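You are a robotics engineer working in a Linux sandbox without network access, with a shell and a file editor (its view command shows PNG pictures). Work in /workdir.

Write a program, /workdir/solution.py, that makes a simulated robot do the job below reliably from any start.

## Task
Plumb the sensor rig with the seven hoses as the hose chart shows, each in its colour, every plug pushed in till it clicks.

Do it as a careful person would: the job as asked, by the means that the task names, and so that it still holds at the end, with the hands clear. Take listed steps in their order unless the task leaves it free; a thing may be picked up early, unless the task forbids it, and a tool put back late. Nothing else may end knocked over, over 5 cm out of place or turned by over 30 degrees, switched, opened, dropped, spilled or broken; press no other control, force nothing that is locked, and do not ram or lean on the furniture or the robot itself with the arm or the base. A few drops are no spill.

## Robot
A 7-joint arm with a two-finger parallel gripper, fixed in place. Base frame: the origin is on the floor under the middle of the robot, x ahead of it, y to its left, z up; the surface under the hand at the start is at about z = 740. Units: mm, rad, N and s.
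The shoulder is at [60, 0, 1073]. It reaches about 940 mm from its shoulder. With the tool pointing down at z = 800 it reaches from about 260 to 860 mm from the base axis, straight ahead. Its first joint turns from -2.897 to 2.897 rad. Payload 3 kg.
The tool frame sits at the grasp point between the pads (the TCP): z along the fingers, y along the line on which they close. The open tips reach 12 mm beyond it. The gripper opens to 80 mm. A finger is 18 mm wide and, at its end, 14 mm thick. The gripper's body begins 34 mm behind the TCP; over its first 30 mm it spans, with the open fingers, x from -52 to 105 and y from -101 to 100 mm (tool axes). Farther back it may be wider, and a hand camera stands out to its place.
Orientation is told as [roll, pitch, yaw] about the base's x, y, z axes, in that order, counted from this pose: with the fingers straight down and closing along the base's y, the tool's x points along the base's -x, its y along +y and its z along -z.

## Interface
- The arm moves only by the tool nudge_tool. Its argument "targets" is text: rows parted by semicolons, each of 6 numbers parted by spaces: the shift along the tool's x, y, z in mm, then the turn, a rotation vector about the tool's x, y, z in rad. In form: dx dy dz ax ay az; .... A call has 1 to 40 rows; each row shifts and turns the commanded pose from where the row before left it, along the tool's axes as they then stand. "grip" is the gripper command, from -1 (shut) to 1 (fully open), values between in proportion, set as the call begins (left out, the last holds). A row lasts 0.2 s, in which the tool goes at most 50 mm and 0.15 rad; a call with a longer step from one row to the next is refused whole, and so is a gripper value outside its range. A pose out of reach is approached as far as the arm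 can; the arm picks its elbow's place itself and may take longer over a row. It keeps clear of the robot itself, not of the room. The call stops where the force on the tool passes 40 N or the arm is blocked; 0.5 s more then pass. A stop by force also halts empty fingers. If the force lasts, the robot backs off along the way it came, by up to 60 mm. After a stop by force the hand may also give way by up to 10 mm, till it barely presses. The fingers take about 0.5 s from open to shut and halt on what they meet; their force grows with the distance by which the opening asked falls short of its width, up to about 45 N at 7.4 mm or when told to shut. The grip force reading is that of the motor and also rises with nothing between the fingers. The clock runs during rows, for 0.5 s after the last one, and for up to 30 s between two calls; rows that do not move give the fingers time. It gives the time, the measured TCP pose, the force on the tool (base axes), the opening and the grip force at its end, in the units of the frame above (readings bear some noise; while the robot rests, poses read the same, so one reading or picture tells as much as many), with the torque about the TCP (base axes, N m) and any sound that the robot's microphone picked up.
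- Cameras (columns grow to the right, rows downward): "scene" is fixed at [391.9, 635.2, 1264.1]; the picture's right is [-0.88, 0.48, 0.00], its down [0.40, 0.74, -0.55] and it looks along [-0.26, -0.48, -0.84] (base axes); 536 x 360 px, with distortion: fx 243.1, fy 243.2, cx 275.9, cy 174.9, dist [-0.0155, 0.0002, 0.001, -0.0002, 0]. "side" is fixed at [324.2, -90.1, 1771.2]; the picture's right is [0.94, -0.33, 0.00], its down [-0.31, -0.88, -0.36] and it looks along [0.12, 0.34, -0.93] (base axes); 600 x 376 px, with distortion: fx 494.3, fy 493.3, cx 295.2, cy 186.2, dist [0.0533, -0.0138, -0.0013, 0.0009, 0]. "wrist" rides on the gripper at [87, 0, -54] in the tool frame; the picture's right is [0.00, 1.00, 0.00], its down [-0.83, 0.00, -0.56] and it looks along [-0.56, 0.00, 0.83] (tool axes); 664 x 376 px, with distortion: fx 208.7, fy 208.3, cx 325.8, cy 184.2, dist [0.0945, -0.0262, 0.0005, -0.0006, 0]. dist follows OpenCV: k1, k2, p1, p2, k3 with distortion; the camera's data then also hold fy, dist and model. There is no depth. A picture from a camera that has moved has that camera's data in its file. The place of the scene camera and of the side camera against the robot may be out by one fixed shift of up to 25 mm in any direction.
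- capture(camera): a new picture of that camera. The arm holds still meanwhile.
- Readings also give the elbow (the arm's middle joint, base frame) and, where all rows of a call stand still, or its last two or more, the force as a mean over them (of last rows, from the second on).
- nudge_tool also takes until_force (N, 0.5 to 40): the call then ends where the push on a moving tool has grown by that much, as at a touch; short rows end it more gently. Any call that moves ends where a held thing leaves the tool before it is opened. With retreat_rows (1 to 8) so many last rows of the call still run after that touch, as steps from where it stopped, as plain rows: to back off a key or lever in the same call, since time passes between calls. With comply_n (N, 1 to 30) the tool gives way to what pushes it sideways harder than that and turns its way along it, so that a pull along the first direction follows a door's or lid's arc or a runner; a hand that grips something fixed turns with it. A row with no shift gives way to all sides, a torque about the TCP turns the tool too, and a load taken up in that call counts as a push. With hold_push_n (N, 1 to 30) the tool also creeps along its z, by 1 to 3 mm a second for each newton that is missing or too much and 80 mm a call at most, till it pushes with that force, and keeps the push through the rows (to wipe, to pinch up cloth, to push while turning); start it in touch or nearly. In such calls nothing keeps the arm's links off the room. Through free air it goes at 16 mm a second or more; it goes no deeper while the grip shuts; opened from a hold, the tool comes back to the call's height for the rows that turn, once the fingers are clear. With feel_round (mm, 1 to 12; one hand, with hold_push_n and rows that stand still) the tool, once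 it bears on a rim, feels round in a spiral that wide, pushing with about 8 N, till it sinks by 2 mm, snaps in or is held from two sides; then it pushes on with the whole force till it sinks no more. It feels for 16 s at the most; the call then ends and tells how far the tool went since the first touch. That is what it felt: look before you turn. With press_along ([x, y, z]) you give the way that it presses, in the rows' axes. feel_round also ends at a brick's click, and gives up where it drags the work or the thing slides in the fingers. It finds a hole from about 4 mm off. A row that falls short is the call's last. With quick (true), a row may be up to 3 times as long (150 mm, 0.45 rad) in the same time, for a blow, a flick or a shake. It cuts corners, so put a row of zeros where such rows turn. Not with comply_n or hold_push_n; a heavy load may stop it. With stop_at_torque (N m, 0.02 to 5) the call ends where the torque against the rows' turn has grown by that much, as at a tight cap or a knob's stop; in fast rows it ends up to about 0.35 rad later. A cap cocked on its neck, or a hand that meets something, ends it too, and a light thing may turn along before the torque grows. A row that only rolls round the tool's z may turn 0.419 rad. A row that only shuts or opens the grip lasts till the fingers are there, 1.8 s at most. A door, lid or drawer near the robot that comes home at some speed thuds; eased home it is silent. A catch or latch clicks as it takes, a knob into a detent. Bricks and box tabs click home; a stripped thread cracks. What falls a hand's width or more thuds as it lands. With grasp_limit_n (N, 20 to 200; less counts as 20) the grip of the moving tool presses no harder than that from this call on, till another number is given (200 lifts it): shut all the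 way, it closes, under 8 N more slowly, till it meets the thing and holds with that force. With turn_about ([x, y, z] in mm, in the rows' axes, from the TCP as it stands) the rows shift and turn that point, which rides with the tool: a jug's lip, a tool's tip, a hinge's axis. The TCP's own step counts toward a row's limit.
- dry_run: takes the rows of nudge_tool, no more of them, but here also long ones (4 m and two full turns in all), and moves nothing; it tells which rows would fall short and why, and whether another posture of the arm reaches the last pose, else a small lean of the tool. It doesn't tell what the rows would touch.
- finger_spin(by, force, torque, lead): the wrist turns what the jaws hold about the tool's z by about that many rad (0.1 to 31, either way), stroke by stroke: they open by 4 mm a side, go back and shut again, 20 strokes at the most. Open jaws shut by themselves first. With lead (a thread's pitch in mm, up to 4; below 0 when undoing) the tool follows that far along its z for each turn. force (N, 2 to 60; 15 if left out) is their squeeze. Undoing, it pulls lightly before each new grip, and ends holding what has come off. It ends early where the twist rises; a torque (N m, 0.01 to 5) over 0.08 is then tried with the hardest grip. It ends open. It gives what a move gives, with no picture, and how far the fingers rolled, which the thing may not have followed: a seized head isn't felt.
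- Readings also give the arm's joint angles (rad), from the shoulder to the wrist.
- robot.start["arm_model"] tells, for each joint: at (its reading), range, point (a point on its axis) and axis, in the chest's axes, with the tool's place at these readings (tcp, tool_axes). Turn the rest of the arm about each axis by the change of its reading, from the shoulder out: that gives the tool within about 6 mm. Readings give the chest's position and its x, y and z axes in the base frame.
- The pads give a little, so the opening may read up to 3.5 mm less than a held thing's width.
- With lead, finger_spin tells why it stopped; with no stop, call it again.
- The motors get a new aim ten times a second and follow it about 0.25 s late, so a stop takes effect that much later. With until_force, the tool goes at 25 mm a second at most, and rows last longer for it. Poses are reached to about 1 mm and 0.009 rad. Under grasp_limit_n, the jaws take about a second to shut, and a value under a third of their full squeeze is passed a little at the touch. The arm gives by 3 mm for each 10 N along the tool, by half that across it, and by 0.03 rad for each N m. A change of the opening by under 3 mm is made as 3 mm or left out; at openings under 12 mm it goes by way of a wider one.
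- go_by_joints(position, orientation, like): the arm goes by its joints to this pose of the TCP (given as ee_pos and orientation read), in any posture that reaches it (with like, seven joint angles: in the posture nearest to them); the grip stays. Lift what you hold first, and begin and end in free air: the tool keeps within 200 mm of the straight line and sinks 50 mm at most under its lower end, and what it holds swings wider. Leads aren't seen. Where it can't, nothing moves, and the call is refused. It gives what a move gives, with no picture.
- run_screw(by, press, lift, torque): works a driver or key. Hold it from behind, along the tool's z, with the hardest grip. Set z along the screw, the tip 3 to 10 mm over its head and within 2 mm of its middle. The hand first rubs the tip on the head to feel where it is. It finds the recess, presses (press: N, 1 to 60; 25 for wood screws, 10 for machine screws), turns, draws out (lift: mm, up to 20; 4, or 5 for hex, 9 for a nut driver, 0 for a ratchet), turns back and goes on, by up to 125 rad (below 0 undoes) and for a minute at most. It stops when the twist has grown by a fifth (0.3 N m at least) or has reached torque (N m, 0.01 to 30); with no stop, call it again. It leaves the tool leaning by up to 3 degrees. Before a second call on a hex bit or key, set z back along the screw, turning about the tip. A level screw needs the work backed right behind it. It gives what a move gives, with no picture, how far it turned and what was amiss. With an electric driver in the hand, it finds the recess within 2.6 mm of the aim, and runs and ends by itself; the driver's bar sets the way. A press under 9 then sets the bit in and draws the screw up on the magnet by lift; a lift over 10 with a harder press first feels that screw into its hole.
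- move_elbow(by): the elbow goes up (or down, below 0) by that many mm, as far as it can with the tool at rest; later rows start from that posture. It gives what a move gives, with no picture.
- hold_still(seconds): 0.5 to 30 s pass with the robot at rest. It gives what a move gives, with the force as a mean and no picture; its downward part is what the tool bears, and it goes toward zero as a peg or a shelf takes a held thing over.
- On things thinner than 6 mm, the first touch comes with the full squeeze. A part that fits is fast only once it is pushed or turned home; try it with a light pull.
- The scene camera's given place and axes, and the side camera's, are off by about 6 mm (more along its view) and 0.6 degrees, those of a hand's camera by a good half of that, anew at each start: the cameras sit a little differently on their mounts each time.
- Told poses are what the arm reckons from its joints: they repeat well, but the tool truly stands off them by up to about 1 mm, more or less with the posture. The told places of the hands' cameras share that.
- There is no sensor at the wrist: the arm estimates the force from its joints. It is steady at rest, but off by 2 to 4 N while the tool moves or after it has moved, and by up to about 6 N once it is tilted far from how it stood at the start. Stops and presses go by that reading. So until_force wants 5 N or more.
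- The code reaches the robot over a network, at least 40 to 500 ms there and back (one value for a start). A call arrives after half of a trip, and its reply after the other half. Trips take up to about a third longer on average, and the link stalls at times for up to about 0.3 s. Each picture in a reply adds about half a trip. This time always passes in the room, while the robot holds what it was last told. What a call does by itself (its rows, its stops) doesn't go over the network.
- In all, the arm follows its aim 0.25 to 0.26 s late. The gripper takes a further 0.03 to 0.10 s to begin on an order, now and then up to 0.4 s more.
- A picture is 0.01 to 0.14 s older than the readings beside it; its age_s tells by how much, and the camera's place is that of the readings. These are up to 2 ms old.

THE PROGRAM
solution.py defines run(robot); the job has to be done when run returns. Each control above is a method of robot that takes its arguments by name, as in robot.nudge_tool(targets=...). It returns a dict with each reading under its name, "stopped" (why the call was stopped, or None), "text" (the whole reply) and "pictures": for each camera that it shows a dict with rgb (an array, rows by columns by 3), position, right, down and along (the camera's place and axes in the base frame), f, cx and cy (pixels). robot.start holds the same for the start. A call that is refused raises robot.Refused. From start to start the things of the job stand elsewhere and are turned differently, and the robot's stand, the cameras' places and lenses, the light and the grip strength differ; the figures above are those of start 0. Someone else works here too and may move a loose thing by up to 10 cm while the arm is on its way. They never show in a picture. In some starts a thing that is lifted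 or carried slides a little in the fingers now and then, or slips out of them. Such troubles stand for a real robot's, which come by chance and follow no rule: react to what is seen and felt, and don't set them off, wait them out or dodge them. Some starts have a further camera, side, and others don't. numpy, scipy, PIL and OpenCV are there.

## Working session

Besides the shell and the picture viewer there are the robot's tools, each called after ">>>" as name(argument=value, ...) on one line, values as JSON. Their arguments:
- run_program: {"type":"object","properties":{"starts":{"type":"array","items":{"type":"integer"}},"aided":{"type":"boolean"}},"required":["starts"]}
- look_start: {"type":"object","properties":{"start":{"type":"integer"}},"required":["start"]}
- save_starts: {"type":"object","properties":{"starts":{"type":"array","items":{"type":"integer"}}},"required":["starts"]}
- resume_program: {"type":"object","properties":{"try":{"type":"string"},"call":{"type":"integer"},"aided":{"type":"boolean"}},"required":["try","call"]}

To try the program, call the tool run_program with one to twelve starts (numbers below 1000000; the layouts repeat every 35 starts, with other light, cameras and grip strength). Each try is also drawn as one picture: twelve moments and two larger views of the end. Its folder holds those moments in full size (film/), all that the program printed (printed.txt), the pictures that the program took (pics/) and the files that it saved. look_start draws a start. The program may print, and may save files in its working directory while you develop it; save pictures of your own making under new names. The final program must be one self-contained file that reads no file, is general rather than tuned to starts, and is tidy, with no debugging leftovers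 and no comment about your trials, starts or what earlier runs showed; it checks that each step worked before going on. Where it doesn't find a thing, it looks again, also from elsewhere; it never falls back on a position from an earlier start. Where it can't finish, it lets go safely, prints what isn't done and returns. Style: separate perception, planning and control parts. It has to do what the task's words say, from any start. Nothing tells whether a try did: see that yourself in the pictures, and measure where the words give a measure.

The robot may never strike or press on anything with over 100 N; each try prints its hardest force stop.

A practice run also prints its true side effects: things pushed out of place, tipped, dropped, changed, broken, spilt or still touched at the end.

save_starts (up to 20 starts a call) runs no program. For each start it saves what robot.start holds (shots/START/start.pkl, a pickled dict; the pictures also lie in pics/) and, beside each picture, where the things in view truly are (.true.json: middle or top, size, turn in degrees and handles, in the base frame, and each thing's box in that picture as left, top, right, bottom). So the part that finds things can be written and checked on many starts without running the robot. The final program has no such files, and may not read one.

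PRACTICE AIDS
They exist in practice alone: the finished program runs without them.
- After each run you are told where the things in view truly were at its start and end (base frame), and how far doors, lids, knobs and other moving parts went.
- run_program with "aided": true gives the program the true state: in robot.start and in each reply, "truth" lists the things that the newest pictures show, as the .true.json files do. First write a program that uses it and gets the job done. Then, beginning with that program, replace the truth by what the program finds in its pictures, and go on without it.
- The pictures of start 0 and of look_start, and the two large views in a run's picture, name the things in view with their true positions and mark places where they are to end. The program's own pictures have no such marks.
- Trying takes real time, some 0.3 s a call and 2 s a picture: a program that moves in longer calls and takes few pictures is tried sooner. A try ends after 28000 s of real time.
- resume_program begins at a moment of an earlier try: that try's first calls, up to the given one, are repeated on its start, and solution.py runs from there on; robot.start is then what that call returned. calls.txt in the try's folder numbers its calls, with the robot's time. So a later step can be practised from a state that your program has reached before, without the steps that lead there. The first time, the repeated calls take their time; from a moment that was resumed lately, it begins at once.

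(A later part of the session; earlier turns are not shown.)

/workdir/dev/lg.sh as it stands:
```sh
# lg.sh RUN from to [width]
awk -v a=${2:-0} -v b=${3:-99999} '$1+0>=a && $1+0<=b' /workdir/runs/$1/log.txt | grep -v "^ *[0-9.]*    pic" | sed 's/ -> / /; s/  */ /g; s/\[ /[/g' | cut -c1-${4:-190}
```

View /workdir/view/a.png

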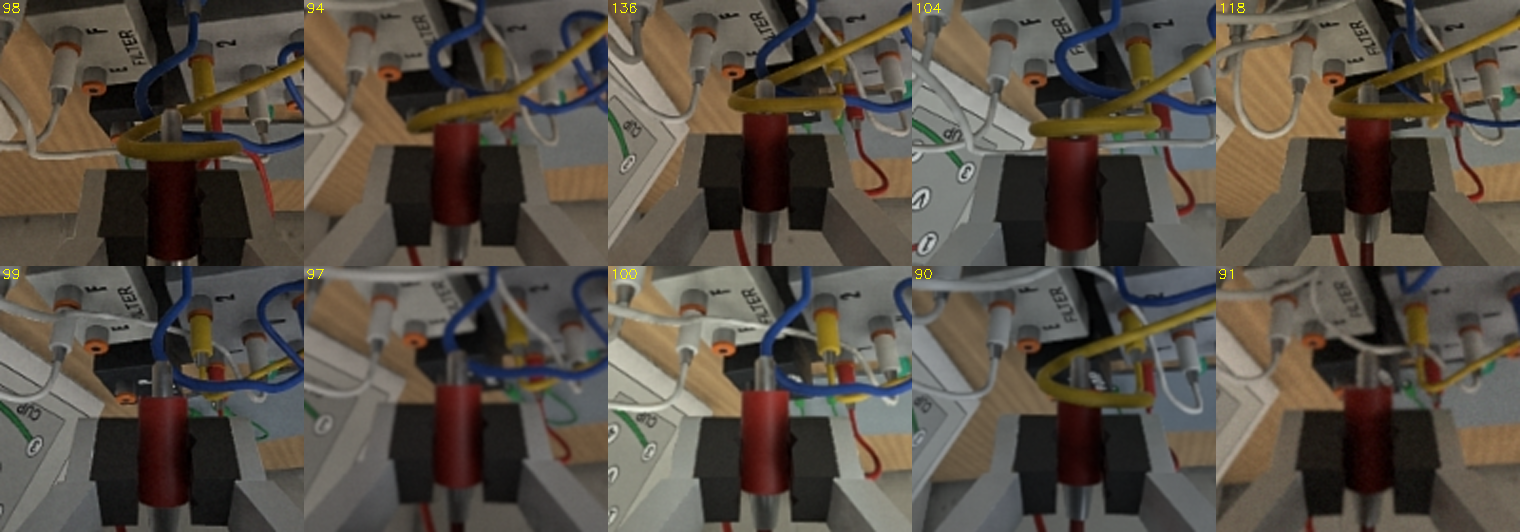

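```bash
cd /workdir; for s in 8 9 13 14 15 16 21 26; do python3 dev/sm.py 026_start$s | grep -B1 -A1 '^   ' | grep -v '^--\|plan_set_down' | cut -c1-150 | head -16 | sed "s/^/$s: /"; done
```

```text
8: 314 [30 -258 19] h294 r-17(16) p-3.7 p3.8 p-1.9
8: 369 [-42 -313 17] h250(12) p-3.2 p-4.2 p-4.6 >V h121 t20 #242 |s-5.4/0.38 k52 ut1 f-0.1 0.9 1.2 OK7
8: 930 [68 194 14] h263 p-1.1 >3 h241 t20 #589 |s-1.5/0.55 k110 u f0.3 2.3 OK6
8:    1009 pick TROUBLE the plug cannot be reached Pose([135 216 197] h192 t-12)
8:    1036 pick TROUBLE the plug cannot be reached Pose([134 216 197] h192 t-12)
8:    1062 pick TROUBLE the plug cannot be reached Pose([134 218 197] h192 t-12)
8:    1088 #700 Pose([-38 29 81] h241 t19) F [3.6, -2.1, -15.6] 11.5
8:    1088 unplug TROUBLE the plug in port 3 did not come out Pose([-38 29 81] h241 t19)
8:    1090 #701 Pose([-38 29 84] h241 t20) F [1.1, 0.0, 1.1] 27.4 pop
8:    1132 pick TROUBLE the plug cannot be reached Pose([135 215 197] h192 t-12)
8:    1156 pick TROUBLE the plug cannot be reached Pose([135 215 198] h192 t-12)
8:    1182 unplug TROUBLE the plug in port 3 did not come out Pose([-37 29 90] h241 t20)
8:    1203 pick TROUBLE the plug cannot be reached Pose([118 269 204] h190 t-12)
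8:    1219 pick TROUBLE the plug cannot be reached Pose([119 270 203] h190 t-12)
8: 1238 [86 -284 18] h95 p-0.8 >P h221 t20 #850 |s-0.4/0.41 k177 ut7 f-0.5 1.9 NO10 t7
8:    1306 #876 Pose([100 38 93] h221 t21) F [0.3, -0.8, 15.7] 11.5 ~t2 OK1
9: 150 [69 -360 16] h231 r-44(3) p-2.5 p-1.8
9: 205 [114 -280 16] h87 r24
9:    209 caught Pose([112 -288 41] h62 t-66) F [3.5 0.8 7. ]
9:    209 pick TROUBLE something lies over the plug Pose([112 -288 41] h62 t-66)
9: 241 [114 -279 18] h88 r23
9:    245 caught Pose([111 -288 39] h62 t-64) F [4.9 1.9 4.1]
9:    245 pick TROUBLE something lies over the plug Pose([111 -288 39] h62 t-64)
9:    268 pick TROUBLE the plug cannot be reached Pose([120 -236 207] h145 t-12)
9:    294 #186 Pose([101 -130 95] h131 t20) F [0.3, 0.8, 2.2] 11.9 pop
9:    294 unplug None >G h131 t20 #192 |s0.8/0.50 k46 ut1 f1.3 0.1 2.3 OK5
9: 365 [50 -336 17] h264(8) p-0.1 >F h141 t20 #239 |s-1.3/0.46 k54 ut1 f-0.6 2.0 OK7
9: 858 [-57 -279 19] h207 r-21(21) p-1.4 >2 h101 t20 #541 |s-0.9/0.44 k104 ut1 f-0.9 1.6 NO10 t1
9:    913 #569 Pose([31 -29 80] h101 t21) F [3.7, 0.2, 13.4] 11.9 ~t4 NO10 t6
9:    933 #584 Pose([30 -26 77] h101 t20) F [7.5, -0.7, 12.2] 11.9 ~t5 OK1
9: 966 [-10 198 15] h276 p-1.4 >1 h321 t20 #617 |s-1.9/0.67 k112 ut0 f0.0 0.0 1.4 OK5
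13: 66 [-43 -274 16] h86 p-1.1 >G h143 t20 #54 |s0.0/0.40 k18 ut4 f-1.2 2.4 OK10
13:    133 #80 Pose([98 -131 81] h142 t21) F [-0.7, -0.1, 12.5] 11.8
13: 155 [21 -364 14] h229 p0.2 >F h133 t20 #104 |s-0.9/0.35 k26 ut6 f-0.9 2.3 NO10 t11
13:    216 #132 Pose([101 -69 84] h132 t21) F [-0.2, -1.2, 17.3] 11.5 ~t1 OK2
13: 252 [-132 -266 17] h87 p-1.8 >H h63 t15 #164 |s-1.1/0.36 k34 ut1 f-0.2 2.4 OK4
13: 334 [-93 -336 15] h226 p-1.4 >V h123 t20 #208 |s-2.5/0.37 k42 ut4 f-0.7 1.4 NO10 t4
13:    392 #235 Pose([-4 8 75] h122 t21) F [1.9, 0.6, 9.4] 11.8 snap ~t2 OK1
13: 426 [13 196 14] h265 p-1.2 >A h83 t20 #267 |s-2.3/0.64 k50 u f-0.9 2.0 NO10
13:    499 #294 Pose([28 -110 68] h82 t20) F [-0.9, -0.1, 14.6] 11.7 ~ OK5
13: 535 [-92 -308 16] h211 r-6 p-0.6 >4 h123 t20 #326 |s-1.2/0.57 k58 u f-0.9 2.5 OK10
13: 712 [-60 -268 18] h203 r-19(20) p-1.4 >2 h93 t20 #432 |s-0.8/0.55 k75 ut2 f-0.7 2.6 NO10 t3
13:    770 #459 Pose([32 -29 79] h92 t21) F [-0.5, 0.6, 14.3] 11.9 ~t3 OK8
13: 814 [-59 206 14] h264 p-0.7 >1 h323 t20 #498 |s-1.8/0.66 k83 ut3 f-0.2 2.5 OK7
13: 1246 [84 179 20] h157 r-13(27) p-2.9 p2.3 p2.2
13: 1303 [70 224 18] h141 r-29(24) p-12.1
13:    1312 unsound slide -12.1 y -0.9 score 0.19 pic 128 >E h223 t20 #778
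14: 307 [42 -254 11] h303 r-22(24) p3.9 p1.3
14: 358 [-3 -345 18] h264(14) p-4.4 p-4.2 p-3.7 >V h136 t20 #233 |s-3.3/0.37 k50 ut0 f0.1 1.2 OK6
14: 833 [-111 220 18] h105(7) p-3.3 p-0.4 >B h256 t20 #536 |s-1.8/0.62 k101 ut24
14:    873 insert TROUBLE there is no room beside the port Pose([36 -144 96] h256 t20)
14: 920 [-85 158 21] h81 r-33(30) p-0.9 >B h256 t20 #588 |s-1.5/0.59 k112 ut4 f0.1 1.8 OK7
14: 1166 [122 -311 17] h101 p-0.4 >P h226 t20 #748 |s-2.1/0.42 k139 ut4 f-1.8 1.9 NO10 t6
14:    1234 #775 Pose([102 38 94] h226 t20) F [-0.1, -1.6, 13.6] 11.5 ~t3 OK2
14: 1263 [78 177 13] h158 r-22(27) p-0.8
14: 1309 [18 239 19] h139 r-2(18) p-3.8 p-4.3 p-2.8 >E h196 t20 #836 |s-4.0/0.35 k154 ut5 f-0.5 2.5 OK7
15: 166 [104 -373 16] h269 p0.2 >F h141 t20 #100 |s0.5/0.29 k26 ut7 f-0.7 0.5 1.8 NO10 t8
15:    231 #130 Pose([100 -69 84] h141 t21) F [-2.6, 2.8, 15.6] 11.4 ~t1 OK4
15: 276 [-59 -321 16] h99 p-1.4 >H h1 t20 #168 |s-1.4/0.30 k34 ut2 f-0.1 2.8 OK5
15: 378 [83 -261 20] h240 r-16(21) p-2.0 p-0.4
15: 434 [33 -288 18] h218(9) p-0.8 >V h121 t20 #241 |s1.0/0.32 k48 ut2 f0.5 2.5 OK7
15: 969 [-111 223 16] h107(8) p-2.8 p-1.5 >B h251 t20 #534 |s-2.1/0.60 k99 ut24
15:    1016 insert TROUBLE there is no room beside the port Pose([37 -144 93] h252 t20)
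15: 1073 [-95 148 21] h86 r-34(30) p-2.1 p-0.8 >B h251 t20 #589 |s-1.4/0.56 k111 ut5 f-0.9 2.1 OK8
15: 1267 [107 229 11] h36 r-25
15:    1278 pick TROUBLE the grasp missed the barrel Pose([106 230 32] h38 t-22)
15: 1311 [107 230 11] h33 r-32
15:    1321 pick TROUBLE a pose was out of reach Pose([104 227 33] h36 t-23)
15: 1354 [107 229 11] h34 r-30
15:    1363 pick TROUBLE a pose was out of reach Pose([105 228 31] h37 t-23)
15:    1393 #756 Pose([-38 30 92] h232 t20) F [0.0, 1.6, -0.4] 11.8 pop
15:    1393 unplug None >3 h291 t20 #763 |s-0.8/0.51 k143 u f0.4 1.8 OK6
16: 73 [-36 -307 17] h92 p-2.9 p0.3 >G h150 t20 #58 |s-0.6/0.38 k19 ut2 f-1.8 1.8 OK8
16:    139 #82 Pose([98 -133 82] h149 t21) F [5.3, -2.6, 10.8] 11.8
16: 161 [52 -355 20] h221 r-25(26)
16: 343 [36 -240 13] h265 r-20(29) p-3.6 p-0.5
16: 396 [-50 -308 17] h247(13) p-4.3 p-4.6 p-4.8 >V h120 t20 #248 |s-4.2/0.41 k54 ut1 f-0.5 2.4 OK8
16: 892 [-81 237 18] h96 r-14(10) p-1.3 >B h250 t20 #546 |s-1.7/0.57 k106 ut5 f-0.5 1.6 NO10 t3
16:    950 #573 Pose([24 -185 68] h250 t20) F [-3.3, -0.4, 15.5] 11.8 NO10 t1
16:    964 #584 Pose([23 -185 66] h250 t21) F [1.8, 2.6, 14.5] 11.7 ~t5 NO10 t6
16:    983 #599 Pose([24 -182 63] h249 t20) F [-2.1, -11.5, 13.8] 11.8 ~t4 OK8
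16:    1000 #612 Pose([24 -184 60] h249 t21) F [10.0, 5.6, 9.2] 12.0
16: 1023 [64 201 14] h263 p-1.2 >3 h240 t20 #637 |s-1.4/0.61 k114 u f-0.6 0.3 0.3 2.3 OK7
16:    1105 pick TROUBLE the plug cannot be reached Pose([117 271 205] h193 t-12)
16:    1132 pick TROUBLE the plug cannot be reached Pose([136 222 196] h195 t-12)
16: 1183 [116 144 14] h355 r-33
16: 1268 [54 -304 17] h93 r17 p0.7 >P h220 t20 #812 |s-0.8/0.43 k151 ut8 f-1.1 2.2 NO10 t10
16:    1345 #840 Pose([101 38 94] h219 t21) F [1.7, 2.6, 16.2] 11.4 ~t1 OK2
21: 85 [-17 -289 16] h88 p-1.6 >G h139 t20 #55 |s-2.3/0.40 k18 ut0 f0.4 2.0 OK6
21:    157 #78 Pose([102 -130 78] h139 t21) F [8.0, -5.8, 8.1] 11.5
21: 182 [44 -353 16] h253 p0.4 >F h139 t20 #100 |s2.0/0.34 k26 ut2 f0.4 1.0 OK8
21: 280 [-107 -284 16] h87 p-1.3 >H h349 t20 #152 |s-1.8/0.37 k34 ut2 f0.4 2.0 OK9
21:    365 #179 Pose([116 -186 80] h348 t16) F [9.0, -5.1, 7.6] 11.5
21: 398 [16 -246 19] h284 r-20(18) p-3.1 p4.3 p-4.5
21: 468 [-50 -308 18] h246(11) p-3.6 p-3.9 p-4.3 >V h129 t20 #245 |s-2.7/0.43 k51 ut5 f1.5 1.6 OK6
21: 1228 [71 171 16] h270 p-0.8 >3 h239 t20 #625 |s0.0/0.59 k110 u f-0.1 2.0 OK6
21:    1371 pick TROUBLE the plug cannot be reached Pose([164 201 196] h266 t-12)
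21:    1456 pick TROUBLE the plug cannot be reached Pose([162 202 197] h265 t-12)
21:    1539 pick TROUBLE the plug cannot be reached Pose([162 201 198] h266 t-12)
21:    1573 #820 Pose([-36 30 91] h239 t20) F [1.4, -2.7, -0.3] 11.5 pop
21:    1573 unplug None >D h109 t20 #826 |s2.3/0.55 k164 u f2.5 1.6 OK7
21: 1665 [-74 -310 16] h206 p-0.4 >3 h139 t20 #872 |s0.0/0.64 k172 u f0.8 1.6 OK4
26: 86 [3 -300 16] h75 r18
26:    100 pick TROUBLE the grasp missed the barrel Pose([-2 -305 34] h55 t-63)
26: 140 [40 -311 16] h75 r15
26:    154 pick TROUBLE the grasp missed the barrel Pose([36 -318 35] h55 t-60)
26: 192 [-46 -285 16] h74 p-1.2 >G h141 t20 #118 |s-1.1/0.41 k32 ut1 f-0.0 2.7 OK6
26: 290 [58 -249 12] h190 r-19(17) p-3.3 p-2.6 p-0.5
26: 362 [-27 -266 17] h193 r-5(6) p-2.0 >F h141 t20 #198 |s-1.0/0.33 k47 ut1 f0.2 2.1 OK7
```

```bash
cd /workdir; cat > /tmp/t10.py <<'E'
import re,glob,sys,collections
R=collections.defaultdict(list)
for f in sorted(glob.glob('/workdir/runs/%s/log.txt'%sys.argv[1])):
    plan=None;port=None;st=0
    for l in open(f):
        l=re.sub(r' +',' ',l).replace('[ ','[')
        m=re.search(r'>> lay_out .*h(\d+) t.*Plug\(\[(\S+) (\S+) \S+\] h(\d+)',l)
        if m: plan=m.groups(); st=1; continue
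        m=re.search(r'>> insert \[(\w)',l)
        if m and st==1: port=m[1]; st=2; continue
        if st==2 and 'TROUBLE' in l and 'pick' not in l: st=0
        m=re.search(r'measure Plug\(\[(\S+) (\S+) (\S+)\] h(\d+) r(\S+)\)',l)
        if st==2 and (m or 'pick TROUBLE' in l):
            R[port].append('%s:i%s (%s %s h%s)>%s'%(f.split('/')[-2][9:],*plan,'(%s %s h%s r%s)'%(m[1],m[2],m[4],m[5].replace('-0','0')) if m else 'X')); st=0
for k,v in R.items(): print(k,'  '.join(v))
E
python3 /tmp/t10.py '026_*'; sh dev/lg.sh 026_start14 855 874 200; grep -h 'loose_plugs' runs/026_start{8,16,21}/log.txt | grep -v 'h2[5-9][0-9] r-\?0\|h[789][0-9] r' | awk '$1>1000' | cut -c1-90 | head -12
```

```text
G 11:i138 (-1 -328 h240)>(24 -367 h232 r0)  13:i143 (-20 -316 h235)>(21 -364 h229 r0)  14:i136 (59 -351 h257)>(92 -376 h265 r0)  15:i141 (60 -351 h257)>(104 -373 h269 r0)  16:i150 (-12 -321 h237)>(52 -355 h221 r-25)  17:i135 (-14 -320 h237)>(27 -341 h247 r0)  18:i140 (-36 -303 h229)>(13 -338 h242 r0)  20:i138 (-34 -305 h230)>(3 -332 h233 r-7)  21:i139 (4 -330 h242)>(44 -353 h253 r0)  26:i141 (-53 -287 h223)>(58 -249 h190 r-19)  8:i141 (29 -342 h249)>(75 -376 h252 r0)  9:i141 (4 -330 h242)>(69 -360 h231 r-44)  9:i131 (58 -350 h257)>(50 -336 h264 r0)
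H 11:i68 (-76 -305 h213)>(-91 -334 h225 r0)  13:i63 (-76 -306 h214)>(-93 -336 h226 r0)  14:i356 (-15 -367 h236)>(42 -254 h303 r-22)  15:i1 (-49 -338 h224)>(83 -261 h240 r-16)  16:i340 (-70 -314 h216)>(36 -240 h265 r-20)  17:i135 (-71 -312 h216)>(16 -351 h207 r0)  18:i160 (12 -382 h244)>(12 -382 h257 r0)  20:i338 (-90 -281 h206)>(6 -250 h274 r-17)  21:i349 (-73 -310 h215)>(16 -246 h284 r-20)  26:i131 (-91 -278 h205)>(-53 -304 h204 r0)  8:i351 (-56 -332 h222)>(30 -258 h294 r-17)  9:i71 (-59 -328 h221)>(-70 -356 h234 r0)
A 11:i128 (-70 -316 h243)>(5 -265 h203 r-25)  13:i83 (-99 -299 h235)>(-92 -308 h211 r-6)  14:i126 (13 -339 h266)>(18 -298 h221 r-28)  15:i131 (-42 -328 h251)>(13 -278 h209 r-21)  16:i130 (-72 -315 h243)>(-6 -275 h203 r-22)  17:i125 (-93 -303 h237)>(-58 -354 h258 r0)  18:i130 (-68 -317 h244)>(7 -262 h209 r-13)  20:i128 (-95 -302 h236)>(-14 -267 h198 r-19)  21:i129 (-96 -301 h236)>(-13 -261 h195 r-18)  26:i81 (-98 -300 h235)>(-103 -334 h250 r0)  8:i131 (-71 -316 h243)>(2 -268 h203 r-20)  9:i131 (-95 -301 h236)>(-45 -344 h221 r-11)
C 11:i118 (-107 -325 h249)>(-55 -267 h202 r-13)  13:i123 (-128 -316 h244)>(-60 -268 h203 r-19)  14:i126 (13 -335 h281)>(21 -332 h255 r0)  15:i121 (-43 -339 h266)>(-24 -281 h216 r-34)  16:i120 (-119 -320 h246)>(-62 -267 h202 r-25)  17:i115 (-121 -320 h246)>(-67 -268 h200 r-22)  18:i120 (-146 -306 h238)>(-61 -254 h194 r-32)  20:i118 (-143 -308 h239)>(-79 -265 h199 r-20)  21:i119 (-102 -327 h251)>(-54 -267 h208 r-23)  26:i121 (-174 -286 h229)>(-88 -254 h193 r-19)  8:i121 (-75 -335 h258)>(-39 -275 h212 r-23)  9:i121 (-102 -327 h251)>(-57 -279 h207 r-21)
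1 11:i318 (-108 208 h129)>(-113 225 h110 r0)  13:i323 (-80 227 h121)>(-83 233 h103 r1)  14:i326 (-104 211 h128)>(-111 220 h105 r0)  15:i321 (-105 210 h128)>(-111 223 h107 r0)  16:i320 (-78 229 h120)>(-81 237 h96 r-14)  17:i325 (-105 210 h129)>(-111 219 h105 r-14)  18:i320 (-82 226 h121)>(-88 232 h100 r0)  18:i320 (-82 226 h121)>(-69 256 h98 r0)  20:i278 (-65 236 h116)>(-66 262 h101 r0)  21:i319 (-112 204 h131)>(-121 221 h110 r0)  26:i271 (-18 252 h103)>(-14 276 h88 r0)  8:i321 (-78 228 h120)>(-85 236 h99 r0)  9:i321 (-74 231 h119)>(-82 234 h95 r-13)
3 11:i293 (-120 240 h114)>(-134 240 h129 r0)  13:i283 (-80 253 h103)>(-77 266 h82 r-11)  14:i236 (50 242 h68)>(115 235 h41 r0)  15:i241 (70 233 h62)>(107 229 h36 r-25)  15:i291 (-169 210 h128)>(-161 208 h113 r0)  16:i240 (88 223 h57)>X  17:i235 (79 228 h60)>(114 218 h32 r0)  18:i290 (-136 232 h118)>(-197 215 h117 r0)  20:i233 (96 217 h54)>X  21:i239 (82 226 h59)>X  8:i241 (87 223 h57)>X  9:i281 (-74 254 h101)>(-68 265 h76 r-13)
P 11:i223 (-62 186 h141)>(89 187 h143 r-22)  11:i233 (-93 137 h156)>X  13:i223 (-33 215 h130)>(84 179 h157 r-13)  14:i226 (-37 212 h131)>(78 177 h158 r-22)  15:i221 (-29 218 h128)>(67 182 h159 r-6)  16:i220 (-31 217 h129)>(75 179 h158 r-18)  17:i305 (-30 218 h129)>(-43 230 h147 r-11)  18:i300 (-35 214 h130)>(19 236 h127 r0)  21:i9 (-36 212 h131)>(-75 198 h139 r0)  26:i301 (4 240 h118)>(-5 265 h128 r0)  8:i221 (96 266 h93)>(121 198 h130 r16)  9:i221 (-36 212 h131)>(58 186 h158 r-8)
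D 18:i80 (-146 -362 h238)>(-69 -340 h174 r0)  21:i109 (-113 -379 h248)>(-74 -310 h206 r0)  26:i71 (-182 -334 h226)>(-175 -336 h198 r0)
E 20:i223 (95 194 h93)>(113 195 h70 r0)
 857.9 >> insert [B Ins(Pose([32 -159 68] h256 t20))] call 536 q [0.8 0.2 -0.5 2.3 0.6 0.8 -2.1] skew 0.59
 858.8 elbow q [0.8 0.2 -0.5 2.3 0.6 0.8 -2.1] skew 0.59 > q [0.8 0.2 -0.5 2.3 0.6 0.8 -2.1] skew 0.59 
 861.9 sight slide -1.8 y 0.5 score 0.62 port 0.88 [-0.9 0.1 0. ] pic 101
 871.6 turn_upright failed ball [-31.2 -0.1 9.3] true [-39. 0. 24.] hand [-2.9 0.3 11.5] tilt 24 F [2.5 2.2 -2.3]
 873.4 insert TROUBLE there is no room beside the port Pose([36 -144 96] h256 t20)
 873.4 plug_next TROUBLE there is no room beside the port Pose([36 -144 96] h256 t20)
 873.4 plan_set_down Plug([-98 216 14] h126 r0)
 873.4 >> carry [Pose([-97 213 24] h126 t-40) [434.8 342.9 795. ]] call 550 q [0.8 0.4 -0.4 2.3 0.8 0.7 -2.3] skew 0.52
1000.7 loose_plugs  -> []
1009.0 loose_plugs  -> [Plug([113 109   6] h351 r0)]
1027.2 loose_plugs  -> []
1035.6 loose_plugs  -> [Plug([113 109   6] h350 r0)]
1055.4 loose_plugs  -> []
1062.3 loose_plugs  -> [Plug([113 109   6] h351 r0)]
1126.0 loose_plugs  -> []
1132.1 loose_plugs  -> [Plug([113 109   6] h349 r0)]
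1149.7 loose_plugs  -> []
1156.1 loose_plugs  -> [Plug([113 109   6] h351 r0)]
1202.6 loose_plugs  -> [Plug([113 115   6] h334 r0)]
1219.4 loose_plugs  -> [Plug([113 115   6] h334 r0)]
```

```bash
cd /workdir; ls src dev; wc -l src/*.py; cat dev/mk.sh
```

```text
dev:
base.py
camlib.py
crop.py
e1.py
e2.py
e3.py
e4.py
e5.py
e6.py
e7.py
e8.py
ed.py
feas.py
findrig.py
fitrig.py
fitrig2.py
kin.py
lg.sh
lib.py
mk.sh
mont.py
reach.py
res.py
rig0.npz
rig1.npz
rigs.pkl
sm.py
sm.sh
surround.py
t_det.py
wire.py
wire2.py
worlds.pkl

src:
a_head.py
b_see.py
c_plan.py
d_arm.py
e_job.py
x_collect.py
x_log.py
x_resume.py
  199 src/a_head.py
  367 src/b_see.py
  264 src/c_plan.py
  191 src/d_arm.py
  547 src/e_job.py
   29 src/x_collect.py
  125 src/x_log.py
   31 src/x_resume.py
 1753 total
cd /workdir; cat src/a_head.py src/b_see.py src/c_plan.py src/d_arm.py src/e_job.py "$@" > solution.py; python3 -m py_compile solution.py && wc -l solution.py
```

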